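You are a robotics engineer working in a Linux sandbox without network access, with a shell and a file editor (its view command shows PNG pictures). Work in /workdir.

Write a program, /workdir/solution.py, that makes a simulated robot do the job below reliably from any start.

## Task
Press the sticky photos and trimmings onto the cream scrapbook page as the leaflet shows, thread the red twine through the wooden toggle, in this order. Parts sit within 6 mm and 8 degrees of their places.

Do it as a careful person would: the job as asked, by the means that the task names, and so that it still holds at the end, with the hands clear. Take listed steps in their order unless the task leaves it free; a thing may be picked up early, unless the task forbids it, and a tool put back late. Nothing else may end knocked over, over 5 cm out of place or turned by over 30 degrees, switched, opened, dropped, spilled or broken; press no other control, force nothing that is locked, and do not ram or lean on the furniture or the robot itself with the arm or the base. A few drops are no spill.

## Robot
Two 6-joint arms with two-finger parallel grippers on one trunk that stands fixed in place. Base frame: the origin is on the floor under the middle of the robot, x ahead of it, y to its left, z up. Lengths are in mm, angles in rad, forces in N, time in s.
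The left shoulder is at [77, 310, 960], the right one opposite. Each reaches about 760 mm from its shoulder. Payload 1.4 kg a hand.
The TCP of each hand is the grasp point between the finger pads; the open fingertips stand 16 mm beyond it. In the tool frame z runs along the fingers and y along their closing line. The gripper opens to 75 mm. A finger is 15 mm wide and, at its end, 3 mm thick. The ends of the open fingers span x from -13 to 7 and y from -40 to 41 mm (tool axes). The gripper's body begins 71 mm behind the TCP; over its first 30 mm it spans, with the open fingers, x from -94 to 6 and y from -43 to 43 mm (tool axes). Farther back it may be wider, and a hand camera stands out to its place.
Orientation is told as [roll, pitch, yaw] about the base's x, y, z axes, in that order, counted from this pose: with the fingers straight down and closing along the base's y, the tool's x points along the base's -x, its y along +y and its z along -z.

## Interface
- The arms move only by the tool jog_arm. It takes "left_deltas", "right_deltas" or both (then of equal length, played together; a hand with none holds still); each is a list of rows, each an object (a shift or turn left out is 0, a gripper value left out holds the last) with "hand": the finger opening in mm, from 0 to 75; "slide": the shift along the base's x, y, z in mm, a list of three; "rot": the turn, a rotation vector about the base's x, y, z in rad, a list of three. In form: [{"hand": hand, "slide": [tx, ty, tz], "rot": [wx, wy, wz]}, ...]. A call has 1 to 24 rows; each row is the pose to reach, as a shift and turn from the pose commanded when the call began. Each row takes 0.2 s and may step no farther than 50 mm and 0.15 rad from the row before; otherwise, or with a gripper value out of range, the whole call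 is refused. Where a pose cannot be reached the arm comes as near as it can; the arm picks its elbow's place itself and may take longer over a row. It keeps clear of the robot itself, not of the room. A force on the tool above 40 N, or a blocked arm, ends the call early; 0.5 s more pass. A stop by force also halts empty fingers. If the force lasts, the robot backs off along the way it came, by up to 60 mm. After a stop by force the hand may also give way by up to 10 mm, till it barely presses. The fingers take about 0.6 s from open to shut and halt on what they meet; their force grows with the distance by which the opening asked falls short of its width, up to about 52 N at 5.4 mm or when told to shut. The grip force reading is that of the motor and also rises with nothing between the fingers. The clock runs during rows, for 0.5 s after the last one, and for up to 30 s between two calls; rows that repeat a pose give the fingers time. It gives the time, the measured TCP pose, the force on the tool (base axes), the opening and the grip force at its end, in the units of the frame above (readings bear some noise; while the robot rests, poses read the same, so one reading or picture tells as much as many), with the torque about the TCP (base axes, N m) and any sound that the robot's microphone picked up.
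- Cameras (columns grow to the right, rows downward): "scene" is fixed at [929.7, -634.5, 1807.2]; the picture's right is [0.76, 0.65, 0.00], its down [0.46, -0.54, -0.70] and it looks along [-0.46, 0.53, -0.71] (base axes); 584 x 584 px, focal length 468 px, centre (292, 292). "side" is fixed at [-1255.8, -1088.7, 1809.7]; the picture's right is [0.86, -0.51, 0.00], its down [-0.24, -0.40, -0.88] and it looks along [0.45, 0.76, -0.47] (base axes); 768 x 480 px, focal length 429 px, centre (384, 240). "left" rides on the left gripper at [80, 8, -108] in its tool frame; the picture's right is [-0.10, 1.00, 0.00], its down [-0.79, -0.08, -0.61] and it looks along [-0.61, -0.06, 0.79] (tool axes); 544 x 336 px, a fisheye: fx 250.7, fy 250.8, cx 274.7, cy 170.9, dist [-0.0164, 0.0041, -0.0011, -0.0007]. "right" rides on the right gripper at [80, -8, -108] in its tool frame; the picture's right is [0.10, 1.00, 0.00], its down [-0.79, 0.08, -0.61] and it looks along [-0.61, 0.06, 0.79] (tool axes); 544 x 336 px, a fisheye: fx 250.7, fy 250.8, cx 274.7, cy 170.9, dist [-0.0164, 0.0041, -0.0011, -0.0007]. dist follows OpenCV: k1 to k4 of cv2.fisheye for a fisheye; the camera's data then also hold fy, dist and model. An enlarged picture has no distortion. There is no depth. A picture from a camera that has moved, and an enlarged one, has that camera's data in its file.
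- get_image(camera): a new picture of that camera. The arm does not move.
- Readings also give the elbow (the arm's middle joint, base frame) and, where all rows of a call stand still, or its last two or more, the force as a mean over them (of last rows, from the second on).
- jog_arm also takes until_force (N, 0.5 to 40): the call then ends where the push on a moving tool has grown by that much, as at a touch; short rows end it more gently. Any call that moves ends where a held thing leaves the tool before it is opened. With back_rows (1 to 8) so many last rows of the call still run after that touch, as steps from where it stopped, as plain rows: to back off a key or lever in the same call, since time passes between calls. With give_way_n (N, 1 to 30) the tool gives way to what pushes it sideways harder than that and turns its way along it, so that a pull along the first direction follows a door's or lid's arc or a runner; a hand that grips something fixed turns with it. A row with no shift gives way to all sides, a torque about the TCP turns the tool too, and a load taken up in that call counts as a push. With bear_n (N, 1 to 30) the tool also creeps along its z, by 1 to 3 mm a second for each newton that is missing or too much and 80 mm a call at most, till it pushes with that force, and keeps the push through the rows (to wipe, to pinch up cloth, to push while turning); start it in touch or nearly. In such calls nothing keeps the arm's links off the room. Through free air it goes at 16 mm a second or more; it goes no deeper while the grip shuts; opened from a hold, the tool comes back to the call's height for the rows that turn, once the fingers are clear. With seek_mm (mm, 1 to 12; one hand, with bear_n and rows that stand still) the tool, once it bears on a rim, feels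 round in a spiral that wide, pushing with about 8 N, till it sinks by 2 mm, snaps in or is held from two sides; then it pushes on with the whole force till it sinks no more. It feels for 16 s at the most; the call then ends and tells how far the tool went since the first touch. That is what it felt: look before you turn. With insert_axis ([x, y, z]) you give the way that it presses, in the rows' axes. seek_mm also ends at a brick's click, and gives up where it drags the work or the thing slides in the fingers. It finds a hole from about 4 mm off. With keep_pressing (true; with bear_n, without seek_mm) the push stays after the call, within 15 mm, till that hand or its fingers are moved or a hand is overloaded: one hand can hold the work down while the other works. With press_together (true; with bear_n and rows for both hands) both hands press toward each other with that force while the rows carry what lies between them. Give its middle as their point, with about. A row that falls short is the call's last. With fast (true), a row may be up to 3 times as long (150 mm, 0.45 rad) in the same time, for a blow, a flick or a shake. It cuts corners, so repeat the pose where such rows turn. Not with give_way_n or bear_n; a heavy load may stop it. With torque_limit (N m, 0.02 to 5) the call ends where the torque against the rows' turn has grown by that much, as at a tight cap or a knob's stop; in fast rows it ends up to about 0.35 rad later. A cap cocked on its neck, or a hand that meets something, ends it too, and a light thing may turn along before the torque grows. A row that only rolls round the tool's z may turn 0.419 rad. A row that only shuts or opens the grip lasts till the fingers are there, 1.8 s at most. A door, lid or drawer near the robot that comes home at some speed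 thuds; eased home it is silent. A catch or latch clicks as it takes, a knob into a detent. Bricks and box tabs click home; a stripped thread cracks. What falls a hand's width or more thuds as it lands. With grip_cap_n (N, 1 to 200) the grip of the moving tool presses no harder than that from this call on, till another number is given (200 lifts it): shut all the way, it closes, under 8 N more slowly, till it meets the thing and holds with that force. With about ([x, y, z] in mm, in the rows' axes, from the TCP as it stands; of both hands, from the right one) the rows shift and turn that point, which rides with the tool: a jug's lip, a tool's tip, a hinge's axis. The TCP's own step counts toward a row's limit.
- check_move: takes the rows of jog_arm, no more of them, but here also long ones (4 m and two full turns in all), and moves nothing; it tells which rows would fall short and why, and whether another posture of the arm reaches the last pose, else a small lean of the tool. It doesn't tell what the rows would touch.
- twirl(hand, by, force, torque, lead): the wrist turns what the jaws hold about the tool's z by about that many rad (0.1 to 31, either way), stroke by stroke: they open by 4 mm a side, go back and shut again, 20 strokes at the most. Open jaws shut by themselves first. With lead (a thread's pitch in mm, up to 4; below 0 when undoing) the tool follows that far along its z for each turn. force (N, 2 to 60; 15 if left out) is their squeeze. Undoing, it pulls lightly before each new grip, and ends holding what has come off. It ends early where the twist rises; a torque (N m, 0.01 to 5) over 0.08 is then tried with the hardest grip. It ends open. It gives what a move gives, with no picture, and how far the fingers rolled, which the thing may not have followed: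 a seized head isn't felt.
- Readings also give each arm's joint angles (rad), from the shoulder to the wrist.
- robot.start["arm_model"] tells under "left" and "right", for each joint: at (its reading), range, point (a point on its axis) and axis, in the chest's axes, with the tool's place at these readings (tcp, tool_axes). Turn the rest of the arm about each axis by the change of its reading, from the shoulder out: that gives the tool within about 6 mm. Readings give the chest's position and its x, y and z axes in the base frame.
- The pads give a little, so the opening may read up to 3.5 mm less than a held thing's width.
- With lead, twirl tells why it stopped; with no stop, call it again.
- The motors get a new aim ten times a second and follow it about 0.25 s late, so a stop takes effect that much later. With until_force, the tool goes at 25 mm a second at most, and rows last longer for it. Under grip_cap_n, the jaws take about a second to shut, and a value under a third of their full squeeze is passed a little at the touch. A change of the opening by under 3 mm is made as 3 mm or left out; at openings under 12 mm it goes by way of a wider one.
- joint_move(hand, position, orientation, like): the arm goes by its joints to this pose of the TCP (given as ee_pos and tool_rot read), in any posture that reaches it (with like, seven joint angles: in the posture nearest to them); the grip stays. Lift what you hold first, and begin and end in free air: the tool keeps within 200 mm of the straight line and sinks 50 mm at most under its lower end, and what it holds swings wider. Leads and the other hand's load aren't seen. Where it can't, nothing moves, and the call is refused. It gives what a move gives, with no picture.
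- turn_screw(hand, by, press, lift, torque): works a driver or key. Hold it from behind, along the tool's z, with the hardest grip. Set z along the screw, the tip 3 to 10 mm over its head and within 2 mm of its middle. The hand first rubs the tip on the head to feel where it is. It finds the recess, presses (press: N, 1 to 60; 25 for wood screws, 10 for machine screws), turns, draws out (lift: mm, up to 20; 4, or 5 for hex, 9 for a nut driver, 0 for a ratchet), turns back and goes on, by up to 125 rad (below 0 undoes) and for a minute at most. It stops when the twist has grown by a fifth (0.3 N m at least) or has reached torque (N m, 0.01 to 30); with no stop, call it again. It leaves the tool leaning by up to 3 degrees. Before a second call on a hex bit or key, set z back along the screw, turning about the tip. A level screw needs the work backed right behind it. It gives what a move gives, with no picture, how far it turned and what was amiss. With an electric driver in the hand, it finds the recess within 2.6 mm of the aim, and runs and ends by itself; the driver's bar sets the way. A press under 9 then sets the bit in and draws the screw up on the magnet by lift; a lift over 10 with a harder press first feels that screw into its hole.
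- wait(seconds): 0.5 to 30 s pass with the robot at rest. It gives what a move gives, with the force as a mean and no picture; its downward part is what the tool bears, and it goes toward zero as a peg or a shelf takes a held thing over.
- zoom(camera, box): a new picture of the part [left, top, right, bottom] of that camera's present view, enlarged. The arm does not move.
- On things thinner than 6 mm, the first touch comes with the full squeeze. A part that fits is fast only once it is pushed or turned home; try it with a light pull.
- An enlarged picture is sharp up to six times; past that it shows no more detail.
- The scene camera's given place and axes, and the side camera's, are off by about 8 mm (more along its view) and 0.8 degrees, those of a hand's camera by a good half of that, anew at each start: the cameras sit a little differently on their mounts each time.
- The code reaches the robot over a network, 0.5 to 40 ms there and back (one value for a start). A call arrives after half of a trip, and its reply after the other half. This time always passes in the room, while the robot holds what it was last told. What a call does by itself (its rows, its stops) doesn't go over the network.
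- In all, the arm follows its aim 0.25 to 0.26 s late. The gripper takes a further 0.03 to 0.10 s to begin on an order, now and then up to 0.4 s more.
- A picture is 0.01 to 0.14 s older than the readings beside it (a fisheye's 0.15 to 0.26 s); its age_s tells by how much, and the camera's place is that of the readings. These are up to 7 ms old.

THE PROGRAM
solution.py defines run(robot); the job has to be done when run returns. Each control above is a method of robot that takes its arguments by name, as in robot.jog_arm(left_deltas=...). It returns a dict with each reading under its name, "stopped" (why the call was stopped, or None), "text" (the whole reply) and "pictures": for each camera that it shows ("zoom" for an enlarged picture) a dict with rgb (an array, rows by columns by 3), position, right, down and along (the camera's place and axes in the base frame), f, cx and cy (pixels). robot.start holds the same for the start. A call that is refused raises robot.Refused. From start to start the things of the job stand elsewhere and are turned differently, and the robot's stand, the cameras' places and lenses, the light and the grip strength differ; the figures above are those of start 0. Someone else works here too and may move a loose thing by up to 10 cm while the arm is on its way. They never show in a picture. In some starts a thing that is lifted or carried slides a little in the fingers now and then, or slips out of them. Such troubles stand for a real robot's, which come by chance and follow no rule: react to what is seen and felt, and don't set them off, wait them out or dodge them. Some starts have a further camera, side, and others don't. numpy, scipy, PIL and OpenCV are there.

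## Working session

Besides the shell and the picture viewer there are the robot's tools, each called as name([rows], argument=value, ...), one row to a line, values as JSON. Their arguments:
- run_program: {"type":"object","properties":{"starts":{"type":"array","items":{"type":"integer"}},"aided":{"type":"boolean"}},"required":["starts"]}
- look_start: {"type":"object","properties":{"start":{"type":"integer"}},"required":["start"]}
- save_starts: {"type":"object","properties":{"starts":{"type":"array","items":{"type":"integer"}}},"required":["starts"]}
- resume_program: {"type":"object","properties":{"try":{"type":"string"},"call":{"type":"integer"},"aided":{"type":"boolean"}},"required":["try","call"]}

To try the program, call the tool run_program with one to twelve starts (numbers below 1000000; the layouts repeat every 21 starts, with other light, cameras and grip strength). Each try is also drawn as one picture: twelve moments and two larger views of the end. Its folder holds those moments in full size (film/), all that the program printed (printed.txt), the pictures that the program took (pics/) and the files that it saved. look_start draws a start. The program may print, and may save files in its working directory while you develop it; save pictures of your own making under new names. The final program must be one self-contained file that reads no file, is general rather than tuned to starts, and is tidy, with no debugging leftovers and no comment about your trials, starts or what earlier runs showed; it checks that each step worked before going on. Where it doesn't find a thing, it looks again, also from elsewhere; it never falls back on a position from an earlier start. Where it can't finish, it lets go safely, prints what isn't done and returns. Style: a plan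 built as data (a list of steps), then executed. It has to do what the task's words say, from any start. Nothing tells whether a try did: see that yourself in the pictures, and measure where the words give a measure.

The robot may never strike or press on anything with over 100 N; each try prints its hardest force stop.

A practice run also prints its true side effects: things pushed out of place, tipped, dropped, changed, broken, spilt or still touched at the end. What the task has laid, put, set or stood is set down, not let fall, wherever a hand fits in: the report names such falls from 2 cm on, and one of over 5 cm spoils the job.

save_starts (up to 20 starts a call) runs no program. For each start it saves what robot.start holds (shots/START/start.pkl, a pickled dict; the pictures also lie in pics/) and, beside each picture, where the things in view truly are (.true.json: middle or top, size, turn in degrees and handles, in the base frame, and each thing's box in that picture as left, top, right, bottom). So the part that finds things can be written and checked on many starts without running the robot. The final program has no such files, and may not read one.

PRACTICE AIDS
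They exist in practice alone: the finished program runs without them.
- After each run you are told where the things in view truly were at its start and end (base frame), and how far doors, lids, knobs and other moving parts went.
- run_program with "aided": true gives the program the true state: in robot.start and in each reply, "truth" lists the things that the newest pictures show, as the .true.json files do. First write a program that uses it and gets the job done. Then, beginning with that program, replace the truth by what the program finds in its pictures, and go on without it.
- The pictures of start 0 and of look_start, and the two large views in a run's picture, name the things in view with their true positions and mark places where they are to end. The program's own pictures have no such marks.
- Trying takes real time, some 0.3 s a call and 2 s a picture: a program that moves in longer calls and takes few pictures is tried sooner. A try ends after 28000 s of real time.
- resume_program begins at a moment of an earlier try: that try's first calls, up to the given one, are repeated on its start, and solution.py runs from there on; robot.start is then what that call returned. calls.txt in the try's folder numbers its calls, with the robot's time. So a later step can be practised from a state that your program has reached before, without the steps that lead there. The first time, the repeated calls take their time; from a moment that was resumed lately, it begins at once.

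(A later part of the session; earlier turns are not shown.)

View /workdir/runs/043_start20/film.png

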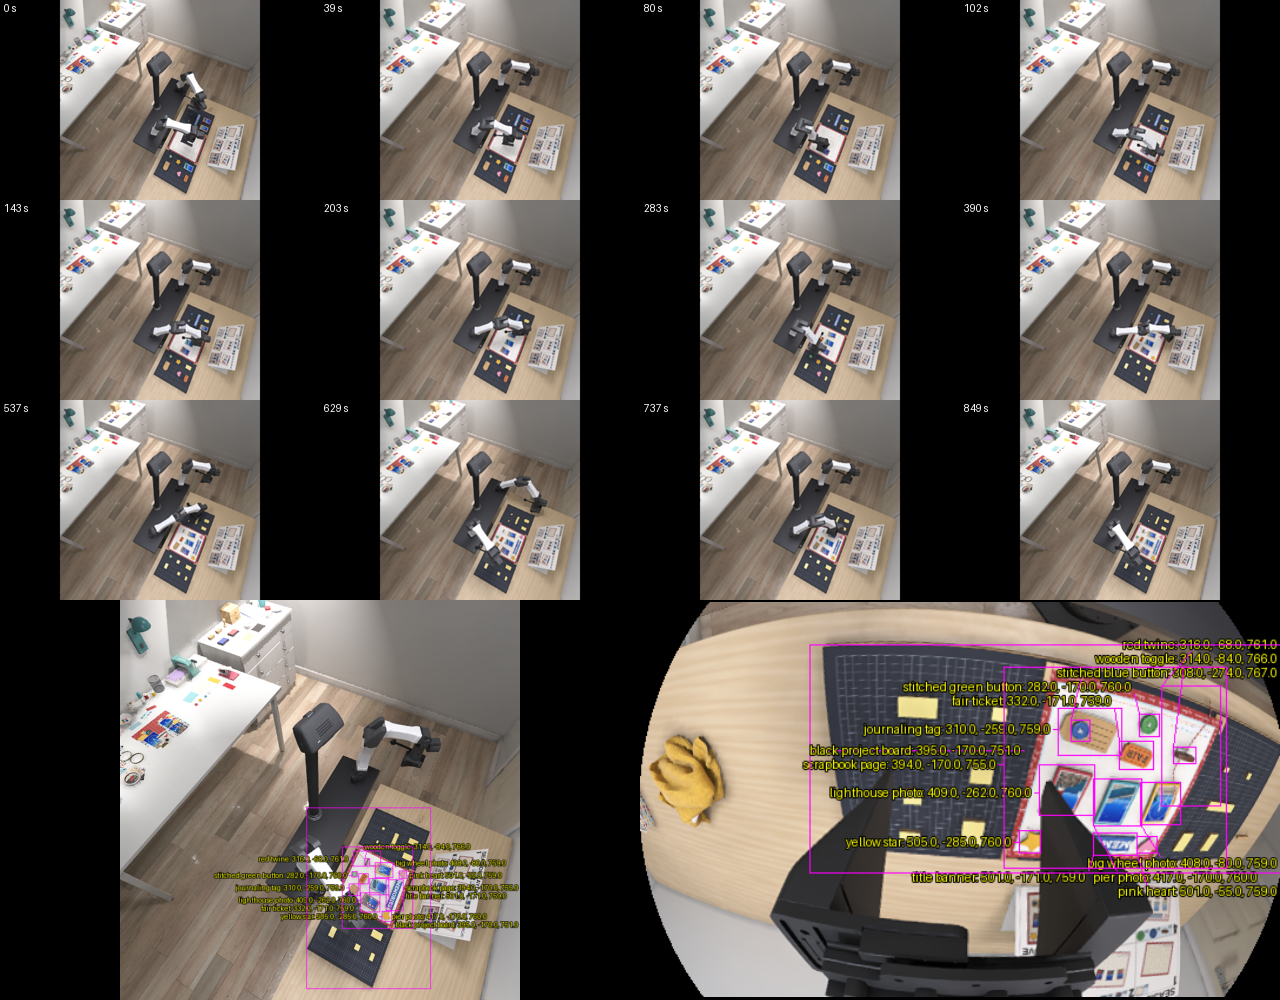

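run_program(starts=[41,25,26,29,31,32,34,35,37])

```text
start 41: the program ran to its end; ended at 142 s after 131 calls; force stops 0; side effects: none; picture: runs/044_start41/film.png
truly, at the start (base frame, mm): big wheel photo middle [495.0, 45.0, 766.0], turned -90.0 degrees; pier photo middle [495.0, -385.0, 766.0], turned -90.0 degrees; lighthouse photo middle [495.0, 140.0, 766.0], turned -90.0 degrees; title banner middle [400.0, 100.0, 766.0], turned -90.0 degrees; journaling tag middle [305.0, -470.0, 766.0], turned -90.0 degrees; fair ticket middle [510.0, -480.0, 766.0], turned -90.0 degrees; pink heart middle [434.0, -475.0, 766.0], turned -90.0 degrees; yellow star middle [392.0, -385.0, 766.0], turned -90.0 degrees; stitched green button middle [305.0, -375.0, 766.0], turned -90.0 degrees; stitched blue button middle [320.0, 140.0, 766.0], turned -90.0 degrees; wooden toggle middle [320.0, 50.0, 772.0], turned -90.0 degrees; red twine middle [512.0, 312.0, 745.0]; scrapbook page middle [395.0, -170.0, 755.0], turned -90.0 degrees; black project board middle [395.0, -170.0, 751.0], turned -90.0 degrees
truly, at the end (base frame, mm): big wheel photo middle [495.0, 45.0, 766.0], turned -90.0 degrees; pier photo middle [495.0, -385.0, 766.0], turned -90.0 degrees; lighthouse photo middle [495.0, 140.0, 766.0], turned -90.0 degrees; title banner middle [400.0, 100.0, 766.0], turned -90.0 degrees; journaling tag middle [305.0, -470.0, 766.0], turned -90.0 degrees; fair ticket middle [510.0, -480.0, 766.0], turned -90.0 degrees; pink heart middle [434.0, -475.0, 766.0], turned -90.0 degrees; yellow star middle [392.0, -385.0, 766.0], turned -90.0 degrees; stitched green button middle [305.0, -375.0, 766.0], turned -90.0 degrees; stitched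 blue button middle [320.0, 140.0, 766.0], turned -90.0 degrees; wooden toggle middle [320.0, 50.0, 772.0], turned -90.0 degrees; red twine middle [512.0, 312.0, 745.0]; scrapbook page middle [395.0, -170.0, 755.0], turned -90.0 degrees; black project board middle [395.0, -170.0, 751.0], turned -90.0 degrees
Could not gauge the left hand: the left hand's camera does not make out its fingertips and the page
Could not gauge the left hand: the left hand's camera does not make out its fingertips and the page
Could not gauge the left hand: the left hand's camera does not make out its fingertips and the page
Could not gauge the left hand: the left hand's camera does not make out its fingertips and the page
Not done: gauge the left hand; press the lighthouse photo onto the page; press the pier photo onto the page; press the big wheel photo onto the page; press the fair ticket onto the page; press the journaling tag onto the page; press the yellow star onto the page; press the pink heart onto the page; press the title banner onto the page; press the wooden toggle onto the page; press the blue button onto the page; press the green button onto the page; check the page before threading; take the twine; put the twine's tip through the toggle; feed the twine through the toggle; check the finished page; check the twine; take the hands away

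start 25: the program ran to its end; ended at 683 s after 517 calls; force stops 0; side effects: none; picture: runs/044_start25/film.png
truly, at the start (base frame, mm): big wheel photo middle [595.0, 95.0, 766.0], turned -90.0 degrees; pier photo middle [595.0, -335.0, 766.0], turned -90.0 degrees; lighthouse photo middle [595.0, 190.0, 766.0], turned -90.0 degrees; title banner middle [500.0, 150.0, 766.0], turned -90.0 degrees; journaling tag middle [405.0, -420.0, 766.0], turned -90.0 degrees; fair ticket middle [610.0, -430.0, 766.0], turned -90.0 degrees; pink heart middle [534.0, -425.0, 766.0], turned -90.0 degrees; yellow star middle [492.0, -335.0, 766.0], turned -90.0 degrees; stitched green button middle [405.0, -325.0, 766.0], turned -90.0 degrees; stitched blue button middle [420.0, 190.0, 766.0], turned -90.0 degrees; wooden toggle middle [420.0, 100.0, 772.0], turned -90.0 degrees; red twine middle [612.0, 362.0, 745.0]
truly, at the end (base frame, mm): big wheel photo middle [511.0, -30.0, 759.0], turned -84.0 degrees; pier photo middle [518.0, -120.0, 759.0], turned -90.0 degrees; lighthouse photo middle [509.0, -212.0, 760.0], turned -96.0 degrees; title banner middle [604.0, -115.0, 759.0], turned -91.0 degrees; journaling tag middle [410.0, -209.0, 759.0], turned -98.0 degrees; fair ticket middle [433.0, -120.0, 759.0], turned -98.0 degrees; pink heart middle [603.0, -3.0, 759.0], turned -78.0 degrees; yellow star middle [604.0, -236.0, 759.0], turned -90.0 degrees; stitched green button middle [405.0, -325.0, 766.0], turned -90.0 degrees; stitched blue button middle [420.0, 190.0, 766.0], turned -90.0 degrees; wooden toggle middle [420.0, 100.0, 772.0], turned -90.0 degrees; red twine middle [612.0, 362.0, 745.0]; scrapbook page middle [495.0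, -120.0, 755.0], turned -90.0 degrees; black project board middle [495.0, -120.0, 751.0], turned -90.0 degrees
Could not press the title banner onto the page: no hand brings the title banner to its place
Could not press the title banner onto the page: no hand brings the title banner to its place
Could not press the title banner onto the page: no hand brings the title banner to its place
Could not press the title banner onto the page: no hand brings the title banner to its place
Not done: press the title banner onto the page; press the wooden toggle onto the page; press the blue button onto the page; press the green button onto the page; check the page before threading; take the twine; put the twine's tip through the toggle; feed the twine through the toggle; check the finished page; check the twine; take the hands away

start 26: the program ran to its end; ended at 183 s after 162 calls; force stops 0; side effects: none; picture: runs/044_start26/film.png
truly, at the start (base frame, mm): big wheel photo middle [545.0, 145.0, 766.0], turned -90.0 degrees; pier photo middle [545.0, -285.0, 766.0], turned -90.0 degrees; lighthouse photo middle [545.0, 240.0, 766.0], turned -90.0 degrees; title banner middle [450.0, 200.0, 766.0], turned -90.0 degrees; journaling tag middle [355.0, -370.0, 766.0], turned -90.0 degrees; fair ticket middle [560.0, -380.0, 766.0], turned -90.0 degrees; pink heart middle [484.0, -375.0, 766.0], turned -90.0 degrees; yellow star middle [442.0, -285.0, 766.0], turned -90.0 degrees; stitched green button middle [355.0, -275.0, 766.0], turned -90.0 degrees; stitched blue button middle [370.0, 240.0, 766.0], turned -90.0 degrees; wooden toggle middle [370.0, 150.0, 772.0], turned -90.0 degrees; red twine middle [562.0, 412.0, 745.0]; scrapbook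 page middle [445.0, -70.0, 755.0], turned -90.0 degrees; black project board middle [445.0, -70.0, 751.0], turned -90.0 degrees
truly, at the end (base frame, mm): big wheel photo middle [545.0, 145.0, 766.0], turned -90.0 degrees; pier photo middle [545.0, -285.0, 766.0], turned -90.0 degrees; lighthouse photo middle [545.0, 240.0, 766.0], turned -90.0 degrees; title banner middle [450.0, 200.0, 766.0], turned -90.0 degrees; journaling tag middle [355.0, -370.0, 766.0], turned -90.0 degrees; fair ticket middle [560.0, -380.0, 766.0], turned -90.0 degrees; pink heart middle [484.0, -375.0, 766.0], turned -90.0 degrees; yellow star middle [442.0, -285.0, 766.0], turned -90.0 degrees; stitched green button middle [355.0, -275.0, 766.0], turned -90.0 degrees; stitched blue button middle [370.0, 240.0, 766.0], turned -90.0 degrees; wooden toggle middle [370.0, 150.0, 772.0], turned -90.0 degrees; red twine middle [562.0, 412.0, 745.0]
Could not gauge the left hand: the left hand's camera does not make out its fingertips and the page
Could not gauge the left hand: the left hand's camera does not make out its fingertips and the page
Could not gauge the left hand: the left hand's camera does not make out its fingertips and the page
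Could not gauge the left hand: the left hand's camera does not make out its fingertips and the page
Not done: gauge the left hand; press the lighthouse photo onto the page; press the pier photo onto the page; press the big wheel photo onto the page; press the fair ticket onto the page; press the journaling tag onto the page; press the yellow star onto the page; press the pink heart onto the page; press the title banner onto the page; press the wooden toggle onto the page; press the blue button onto the page; press the green button onto the page; check the page before threading; take the twine; put the twine's tip through the toggle; feed the twine through the toggle; check the finished page; check the twine; take the hands away

start 29: the program ran to its end; ended at 873 s after 801 calls; force stops 0; side effects: none; picture: runs/044_start29/film.png
truly, at the start (base frame, mm): big wheel photo middle [545.0, 145.0, 766.0], turned -90.0 degrees; pier photo middle [545.0, -285.0, 766.0], turned -90.0 degrees; lighthouse photo middle [545.0, 240.0, 766.0], turned -90.0 degrees; title banner middle [450.0, 200.0, 766.0], turned -90.0 degrees; journaling tag middle [355.0, -370.0, 766.0], turned -90.0 degrees; fair ticket middle [560.0, -380.0, 766.0], turned -90.0 degrees; pink heart middle [484.0, -375.0, 766.0], turned -90.0 degrees; yellow star middle [442.0, -285.0, 766.0], turned -90.0 degrees; stitched green button middle [355.0, -275.0, 766.0], turned -90.0 degrees; stitched blue button middle [370.0, 240.0, 766.0], turned -90.0 degrees; wooden toggle middle [370.0, 150.0, 772.0], turned -90.0 degrees; red twine middle [562.0, 412.0, 745.0]; scrapbook page middle [445.0, -70.0, 755.0], turned -90.0 degrees; black project board middle [445.0,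 -70.0, 751.0], turned -90.0 degrees
truly, at the end (base frame, mm): big wheel photo middle [459.0, 21.0, 760.0], turned -84.0 degrees; pier photo middle [468.0, -69.0, 759.0], turned -90.0 degrees; lighthouse photo middle [460.0, -164.0, 759.0], turned -96.0 degrees; title banner middle [552.0, -70.0, 759.0], turned -90.0 degrees; journaling tag middle [361.0, -157.0, 759.0], turned -98.0 degrees; fair ticket middle [383.0, -72.0, 760.0], turned -98.0 degrees; pink heart middle [552.0, 46.0, 759.0], turned -78.0 degrees; yellow star middle [554.0, -184.0, 759.0], turned -90.0 degrees; stitched green button middle [335.0, -69.0, 760.0], turned -90.0 degrees; stitched blue button middle [360.0, -178.0, 767.0], turned -93.0 degrees; wooden toggle middle [364.0, 17.0, 766.0], turned -90.0 degrees; red twine middle [352.0, 44.0, 759.0]
The page is finished and the twine is threaded.

start 31: the program ran to its end; ended at 834 s after 775 calls; force stops 0; side effects: none; picture: runs/044_start31/film.png
truly, at the start (base frame, mm): big wheel photo middle [545.0, 145.0, 766.0], turned -90.0 degrees; pier photo middle [545.0, -285.0, 766.0], turned -90.0 degrees; lighthouse photo middle [545.0, 240.0, 766.0], turned -90.0 degrees; title banner middle [450.0, 200.0, 766.0], turned -90.0 degrees; journaling tag middle [355.0, -370.0, 766.0], turned -90.0 degrees; fair ticket middle [560.0, -380.0, 766.0], turned -90.0 degrees; pink heart middle [484.0, -375.0, 766.0], turned -90.0 degrees; yellow star middle [442.0, -285.0, 766.0], turned -90.0 degrees; stitched green button middle [355.0, -275.0, 766.0], turned -90.0 degrees; stitched blue button middle [370.0, 240.0, 766.0], turned -90.0 degrees; wooden toggle middle [370.0, 150.0, 772.0], turned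 -90.0 degrees; red twine middle [562.0, 412.0, 745.0]; scrapbook page middle [445.0, -70.0, 755.0], turned -90.0 degrees; black project board middle [445.0, -70.0, 751.0], turned -90.0 degrees
truly, at the end (base frame, mm): big wheel photo middle [460.0, 21.0, 760.0], turned -84.0 degrees; pier photo middle [468.0, -70.0, 759.0], turned -90.0 degrees; lighthouse photo middle [459.0, -163.0, 759.0], turned -96.0 degrees; title banner middle [552.0, -71.0, 759.0], turned -90.0 degrees; journaling tag middle [361.0, -159.0, 759.0], turned -98.0 degrees; fair ticket middle [383.0, -73.0, 760.0], turned -98.0 degrees; pink heart middle [551.0, 47.0, 759.0], turned -78.0 degrees; yellow star middle [553.0, -186.0, 759.0], turned -90.0 degrees; stitched green button middle [332.0, -71.0, 760.0], turned -90.0 degrees; stitched blue button middle [358.0, -178.0, 767.0], turned -94.0 degrees; wooden toggle middle [365.0, 16.0, 766.0], turned -90.0 degrees; red twine middle [366.0, 46.0, 760.0]; scrapbook page middle [445.0, -70.0, 755.0], turned -90.0 degrees; black project board middle [445.0, -70.0, 751.0], turned -90.0 degrees
The page is finished and the twine is threaded.

start 32: the program ran to its end; ended at 1031 s after 957 calls; force stops 0; side effects: none; picture: runs/044_start32/film.png
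truly, at the start (base frame, mm): big wheel photo middle [595.0, 95.0, 766.0], turned -90.0 degrees; pier photo middle [595.0, -335.0, 766.0], turned -90.0 degrees; lighthouse photo middle [595.0, 190.0, 766.0], turned -90.0 degrees; title banner middle [500.0, 150.0, 766.0], turned -90.0 degrees; journaling tag middle [405.0, -420.0, 766.0], turned -90.0 degrees; fair ticket middle [610.0, -430.0, 766.0], turned -90.0 degrees; pink heart middle [534.0, -425.0, 766.0], turned -90.0 degrees; yellow star middle [493.0, -335.0, 766.0], turned -90.0 degrees; stitched green button middle [405.0, -325.0, 766.0], turned -90.0 degrees; stitched blue button middle [420.0, 190.0, 766.0], turned -90.0 degrees; wooden toggle middle [420.0, 100.0, 772.0], turned -90.0 degrees; red twine middle [612.0, 362.0, 745.0]
truly, at the end (base frame, mm): big wheel photo middle [508.0, -27.0, 759.0], turned -84.0 degrees; pier photo middle [516.0, -120.0, 759.0], turned -90.0 degrees; lighthouse photo middle [509.0, -213.0, 759.0], turned -96.0 degrees; title banner middle [603.0, -121.0, 759.0], turned -90.0 degrees; journaling tag middle [412.0, -209.0, 759.0], turned -98.0 degrees; fair ticket middle [434.0, -120.0, 759.0], turned -98.0 degrees; pink heart middle [602.0, -4.0, 759.0], turned -78.0 degrees; yellow star middle [605.0, -236.0, 760.0], turned -90.0 degrees; stitched green button middle [382.0, -122.0, 760.0], turned -89.0 degrees; stitched blue button middle [409.0, -223.0, 767.0], turned -91.0 degrees; wooden toggle middle [412.0, -30.0, 766.0], turned -90.0 degrees; red twine middle [426.0, -11.0, 763.0]; scrapbook page middle [495.0, -120.0, 755.0], turned -90.0 degrees; black project board middle [495.0, -120.0, 751.0], turned -90.0 degrees
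The page is finished and the twine is threaded.

start 34: the program ran to its end; ended at 1015 s after 966 calls; force stops 0; side effects: none; picture: runs/044_start34/film.png
truly, at the start (base frame, mm): big wheel photo middle [545.0, 145.0, 766.0], turned -90.0 degrees; pier photo middle [545.0, -285.0, 766.0], turned -90.0 degrees; lighthouse photo middle [545.0, 240.0, 766.0], turned -90.0 degrees; title banner middle [450.0, 200.0, 766.0], turned -90.0 degrees; journaling tag middle [355.0, -370.0, 766.0], turned -90.0 degrees; fair ticket middle [560.0, -380.0, 766.0], turned -90.0 degrees; pink heart middle [484.0, -375.0, 766.0], turned -90.0 degrees; yellow star middle [442.0, -285.0, 766.0], turned -90.0 degrees; stitched green button middle [355.0, -275.0, 766.0], turned -90.0 degrees; stitched blue button middle [370.0, 240.0, 766.0], turned -90.0 degrees; wooden toggle middle [370.0, 150.0, 772.0], turned -90.0 degrees; red twine middle [562.0, 412.0, 745.0]; scrapbook page middle [445.0, -70.0, 755.0], turned -90.0 degrees; black project board middle [445.0, -70.0, 751.0], turned -90.0 degrees
truly, at the end (base frame, mm): big wheel photo middle [459.0, 22.0, 760.0], turned -84.0 degrees; pier photo middle [467.0, -70.0, 759.0], turned -90.0 degrees; lighthouse photo middle [460.0, -163.0, 759.0], turned -96.0 degrees; title banner middle [553.0, -68.0, 759.0], turned -90.0 degrees; journaling tag middle [361.0, -160.0, 759.0], turned -98.0 degrees; fair ticket middle [380.0, -72.0, 759.0], turned -98.0 degrees; pink heart middle [552.0, 47.0, 760.0], turned -78.0 degrees; yellow star middle [555.0, -186.0, 760.0], turned -90.0 degrees; stitched green button middle [333.0, -71.0, 760.0], turned -90.0 degrees; stitched blue button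 middle [358.0, -175.0, 767.0], turned -94.0 degrees; wooden toggle middle [364.0, 17.0, 766.0], turned -90.0 degrees; red twine middle [383.0, 30.0, 762.0]; scrapbook page middle [445.0, -70.0, 755.0], turned -90.0 degrees; black project board middle [445.0, -70.0, 751.0], turned -90.0 degrees
The page is finished and the twine is threaded.

start 35: the program ran to its end; ended at 1048 s after 1009 calls; force stops 0; side effects: none; picture: runs/044_start35/film.png
truly, at the start (base frame, mm): big wheel photo middle [595.0, 45.0, 766.0], turned -90.0 degrees; pier photo middle [595.0, -385.0, 766.0], turned -90.0 degrees; lighthouse photo middle [595.0, 140.0, 766.0], turned -90.0 degrees; title banner middle [500.0, 100.0, 766.0], turned -90.0 degrees; journaling tag middle [405.0, -470.0, 766.0], turned -90.0 degrees; fair ticket middle [610.0, -480.0, 766.0], turned -90.0 degrees; pink heart middle [534.0, -475.0, 766.0], turned -90.0 degrees; yellow star middle [492.0, -385.0, 766.0], turned -90.0 degrees; stitched green button middle [405.0, -375.0, 766.0], turned -90.0 degrees; stitched blue button middle [420.0, 140.0, 766.0], turned -90.0 degrees; wooden toggle middle [420.0, 50.0, 772.0], turned -90.0 degrees; red twine middle [612.0, 312.0, 745.0]; scrapbook page middle [495.0, -170.0, 755.0], turned -90.0 degrees; black project board middle [495.0, -170.0, 751.0], turned -90.0 degrees
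truly, at the end (base frame, mm): big wheel photo middle [508.0, -78.0, 759.0], turned -84.0 degrees; pier photo middle [517.0, -170.0, 759.0], turned -90.0 degrees; lighthouse photo middle [509.0, -262.0, 759.0], turned -96.0 degrees; title banner middle [602.0, -170.0, 759.0], turned -90.0 degrees; journaling tag middle [410.0, -257.0, 759.0], turned -98.0 degrees; fair ticket middle [431.0, -173.0, 759.0], turned -98.0 degrees; pink heart middle [602.0, -53.0, 759.0], turned -78.0 degrees; yellow star middle [604.0, -286.0, 759.0], turned -90.0 degrees; stitched green button middle [382.0, -170.0, 760.0], turned -90.0 degrees; stitched blue button middle [409.0, -277.0, 767.0], turned -95.0 degrees; wooden toggle middle [416.0, -82.0, 766.0], turned -90.0 degrees; red twine middle [406.0, -68.0, 758.0]; scrapbook page middle [495.0, -170.0, 755.0], turned -90.0 degrees; black project board middle [495.0, -170.0, 751.0], turned -90.0 degrees
The page is finished and the twine is threaded.

start 37: the simulator could not run this start; take another
```

```bash
cd /workdir && ls runs/044_start41/pics | head -80; wc -l src/*.py; grep -n "does not make out\|no hand brings" src/*.py
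```

```text
000_left.json
000_left.png
000_right.json
000_right.png
000_scene.json
000_scene.png
000_side.json
000_side.png
003_scene.json
003_scene.png
004_zoom.json
004_zoom.png
005_zoom.json
005_zoom.png
006_zoom.json
006_zoom.png
013_zoom.json
013_zoom.png
017_zoom.json
017_zoom.png
018_right.json
018_right.png
025_zoom.json
025_zoom.png
029_zoom.json
029_zoom.png
030_left.json
030_left.png
035_zoom.json
035_zoom.png
039_zoom.json
039_zoom.png
040_left.json
040_left.png
047_zoom.json
047_zoom.png
050_zoom.json
050_zoom.png
051_left.json
051_left.png
059_zoom.json
059_zoom.png
062_zoom.json
062_zoom.png
063_left.json
063_left.png
070_zoom.json
070_zoom.png
074_zoom.json
074_zoom.png
075_left.json
075_left.png
081_zoom.json
081_zoom.png
084_zoom.json
084_zoom.png
085_left.json
085_left.png
093_zoom.json
093_zoom.png
096_zoom.json
096_zoom.png
097_left.json
097_left.png
103_zoom.json
103_zoom.png
107_zoom.json
107_zoom.png
108_left.json
108_left.png
115_zoom.json
115_zoom.png
118_zoom.json
118_zoom.png
119_left.json
119_left.png
127_zoom.json
127_zoom.png
130_zoom.json
130_zoom.png
  119 src/a_geom.py
  123 src/b_kit.py
  223 src/c_view.py
  118 src/d_parts.py
   88 src/d_twine.py
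  335 src/e_arm.py
  119 src/f_plan.py
  262 src/g_job.py
  283 src/h_twine.py
   53 src/i_run.py
 1723 total
src/g_job.py:79:        raise Failed(f"the {arm.side} hand's camera does not make out its fingertips and the page")
src/g_job.py:221:            raise Failed(f"no hand brings the {part.name} to its place")
src/h_twine.py:149:        raise Failed("no hand brings the twine to the toggle")
```

View /workdir/runs/044_start29/film.png

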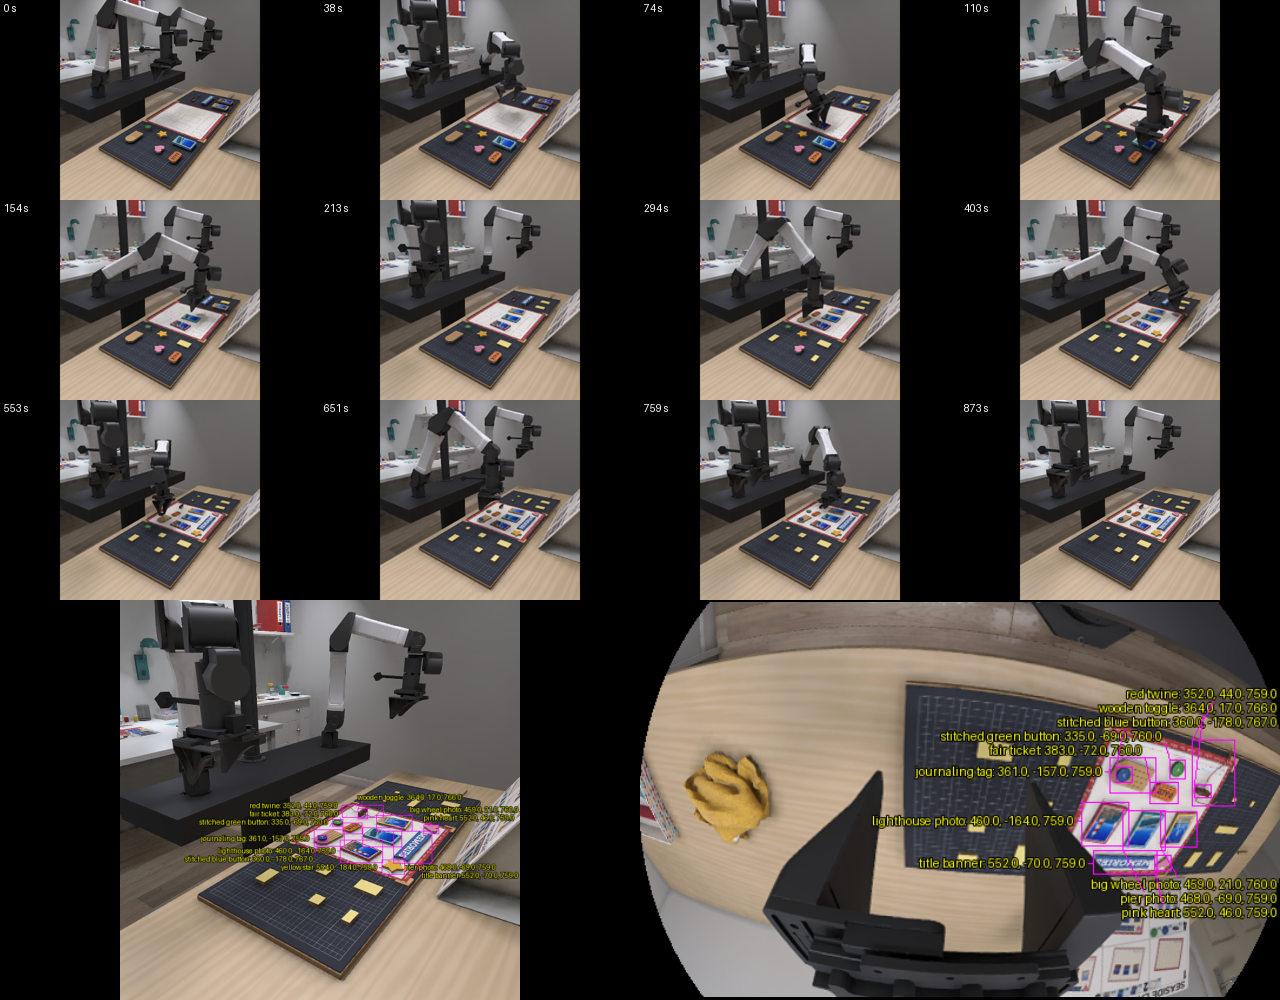

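View /workdir/runs/044_start31/film.png

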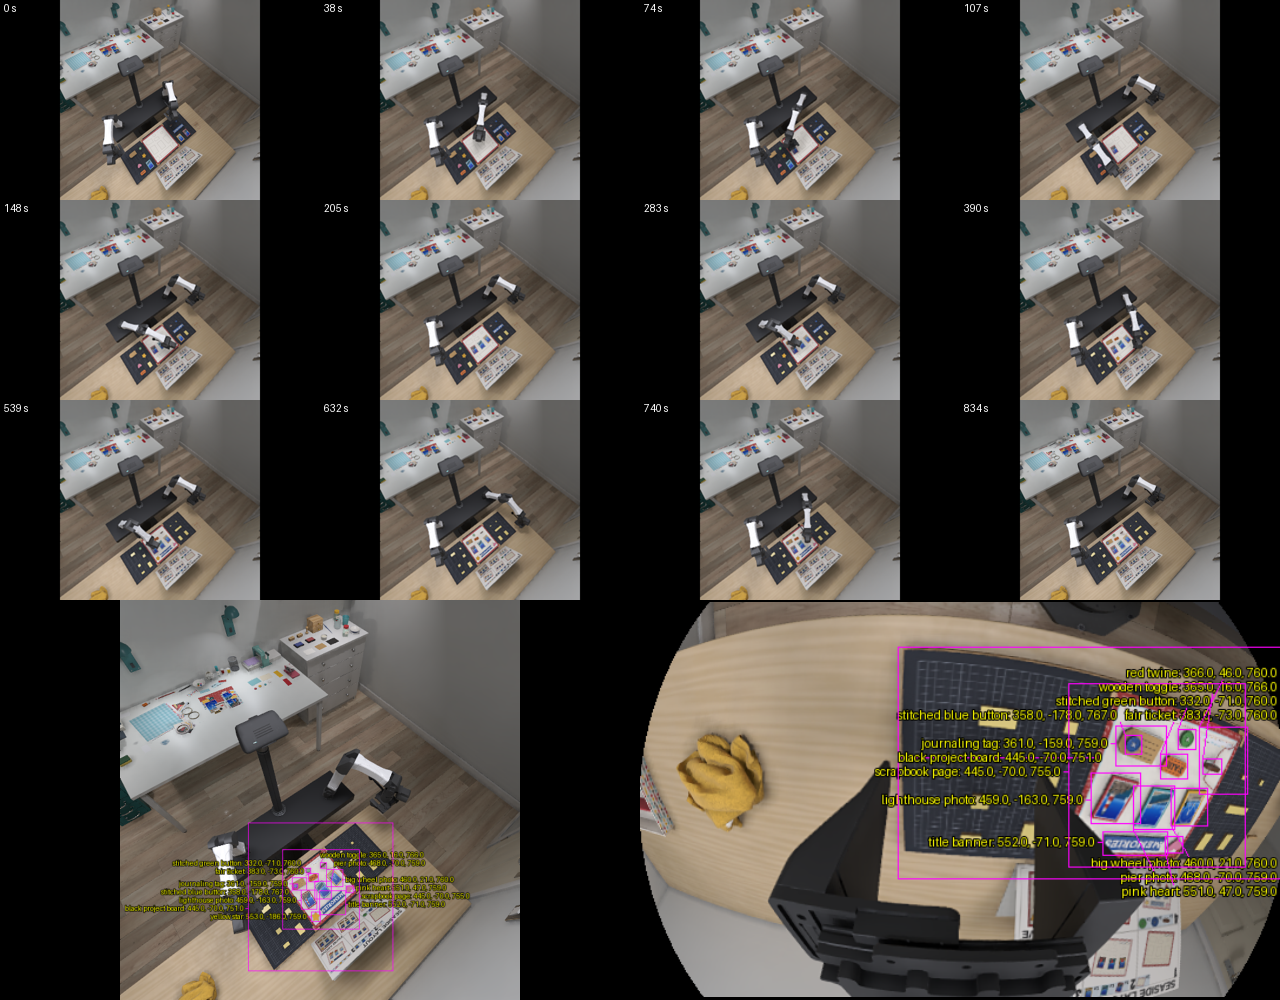

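View /workdir/runs/044_start32/film.png

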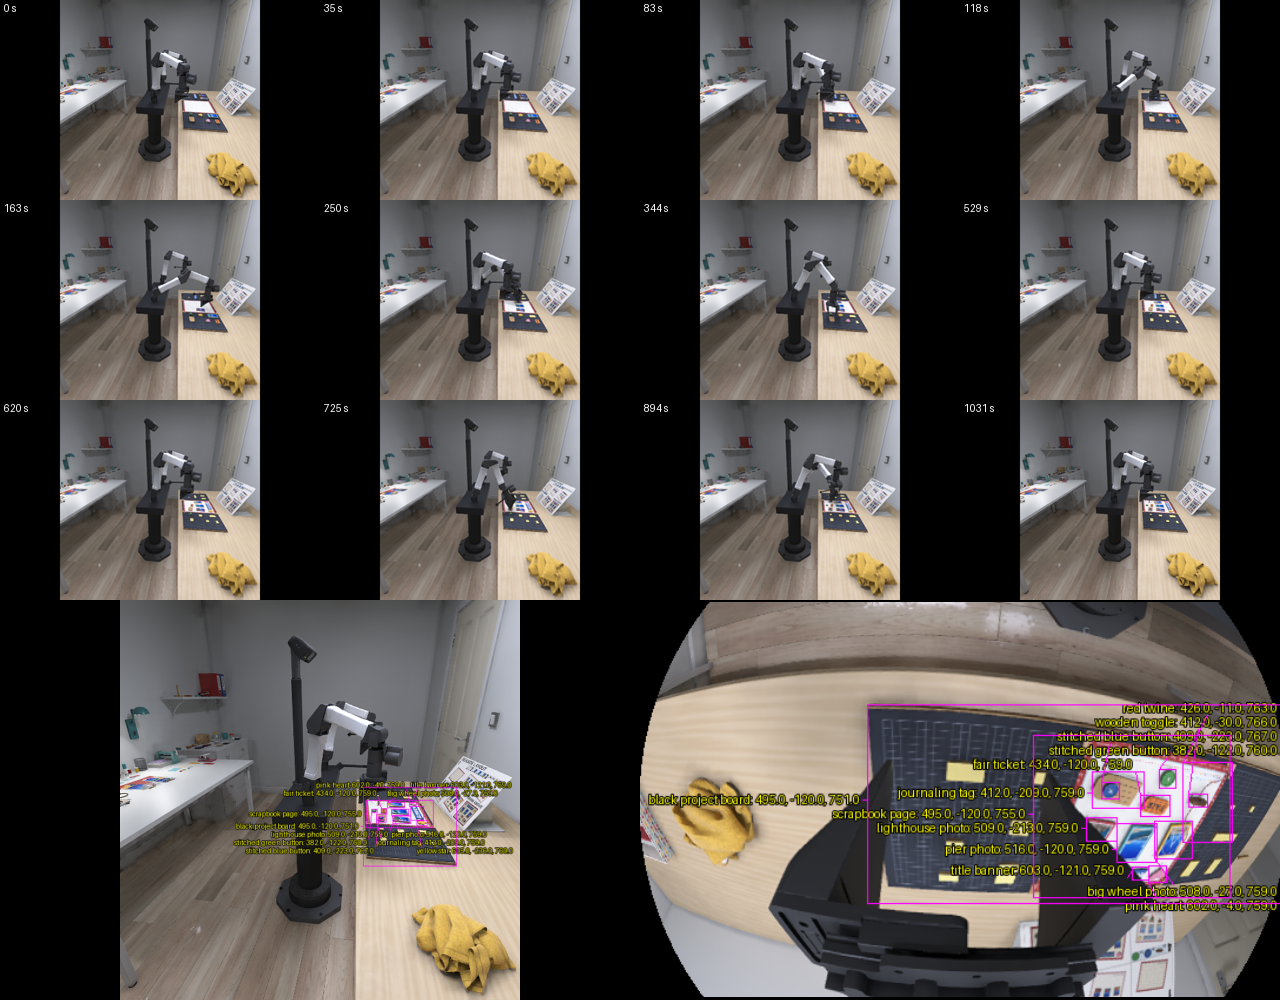

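View /workdir/runs/044_start34/film.png

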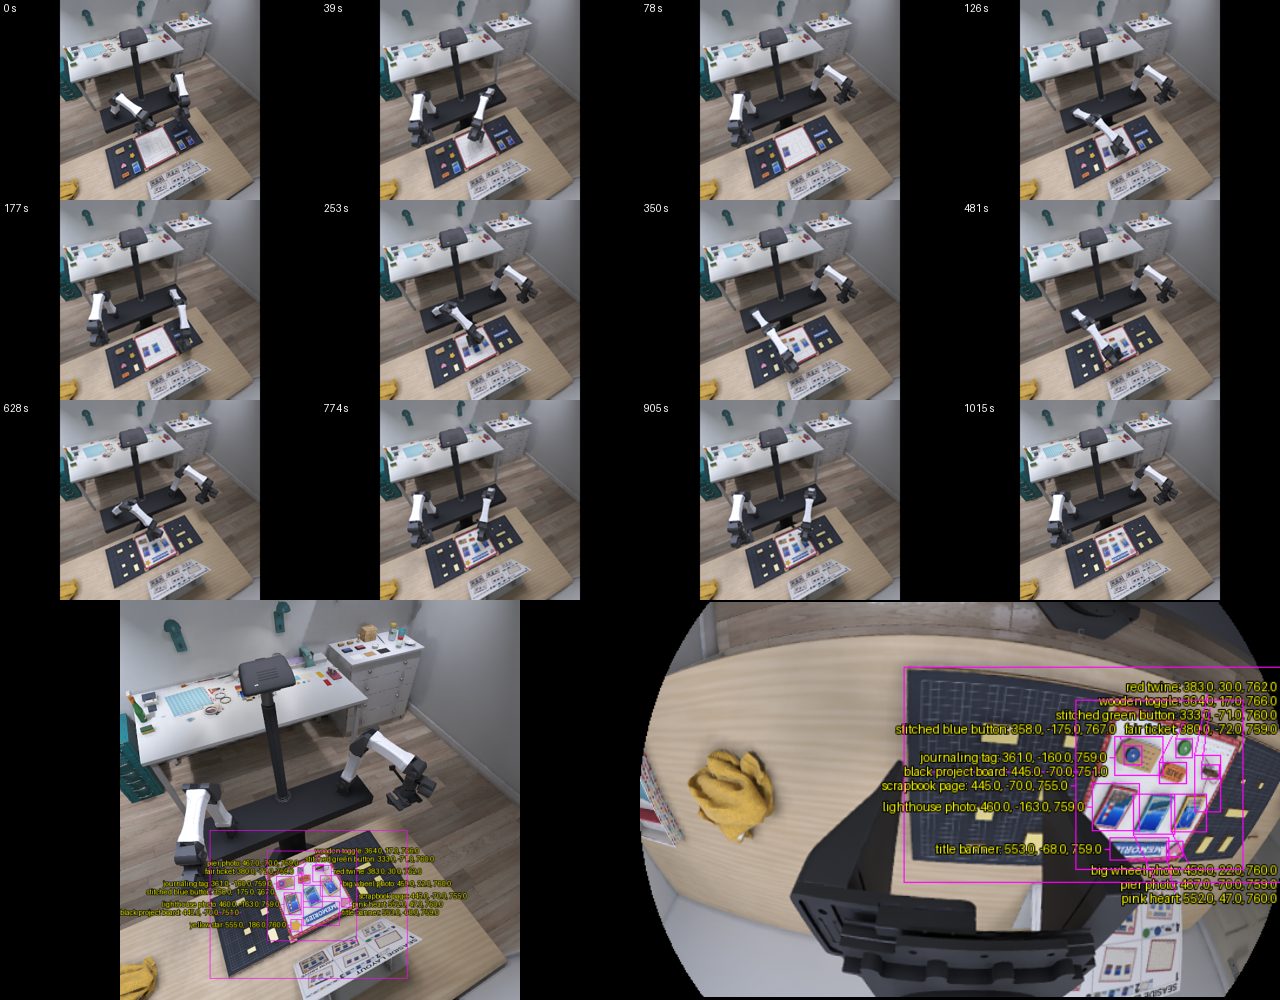

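View /workdir/runs/044_start35/film.png

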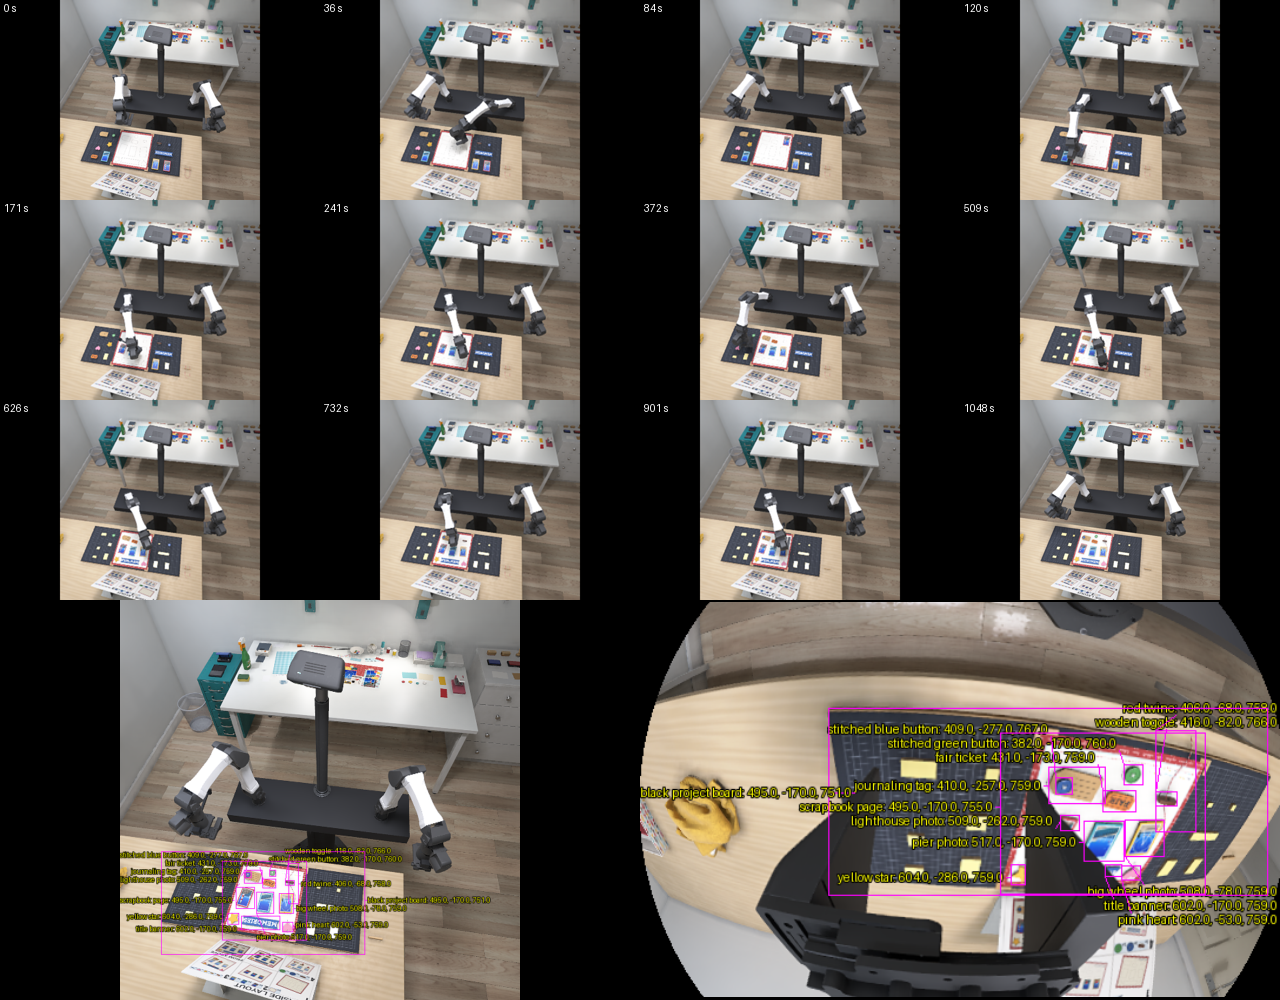

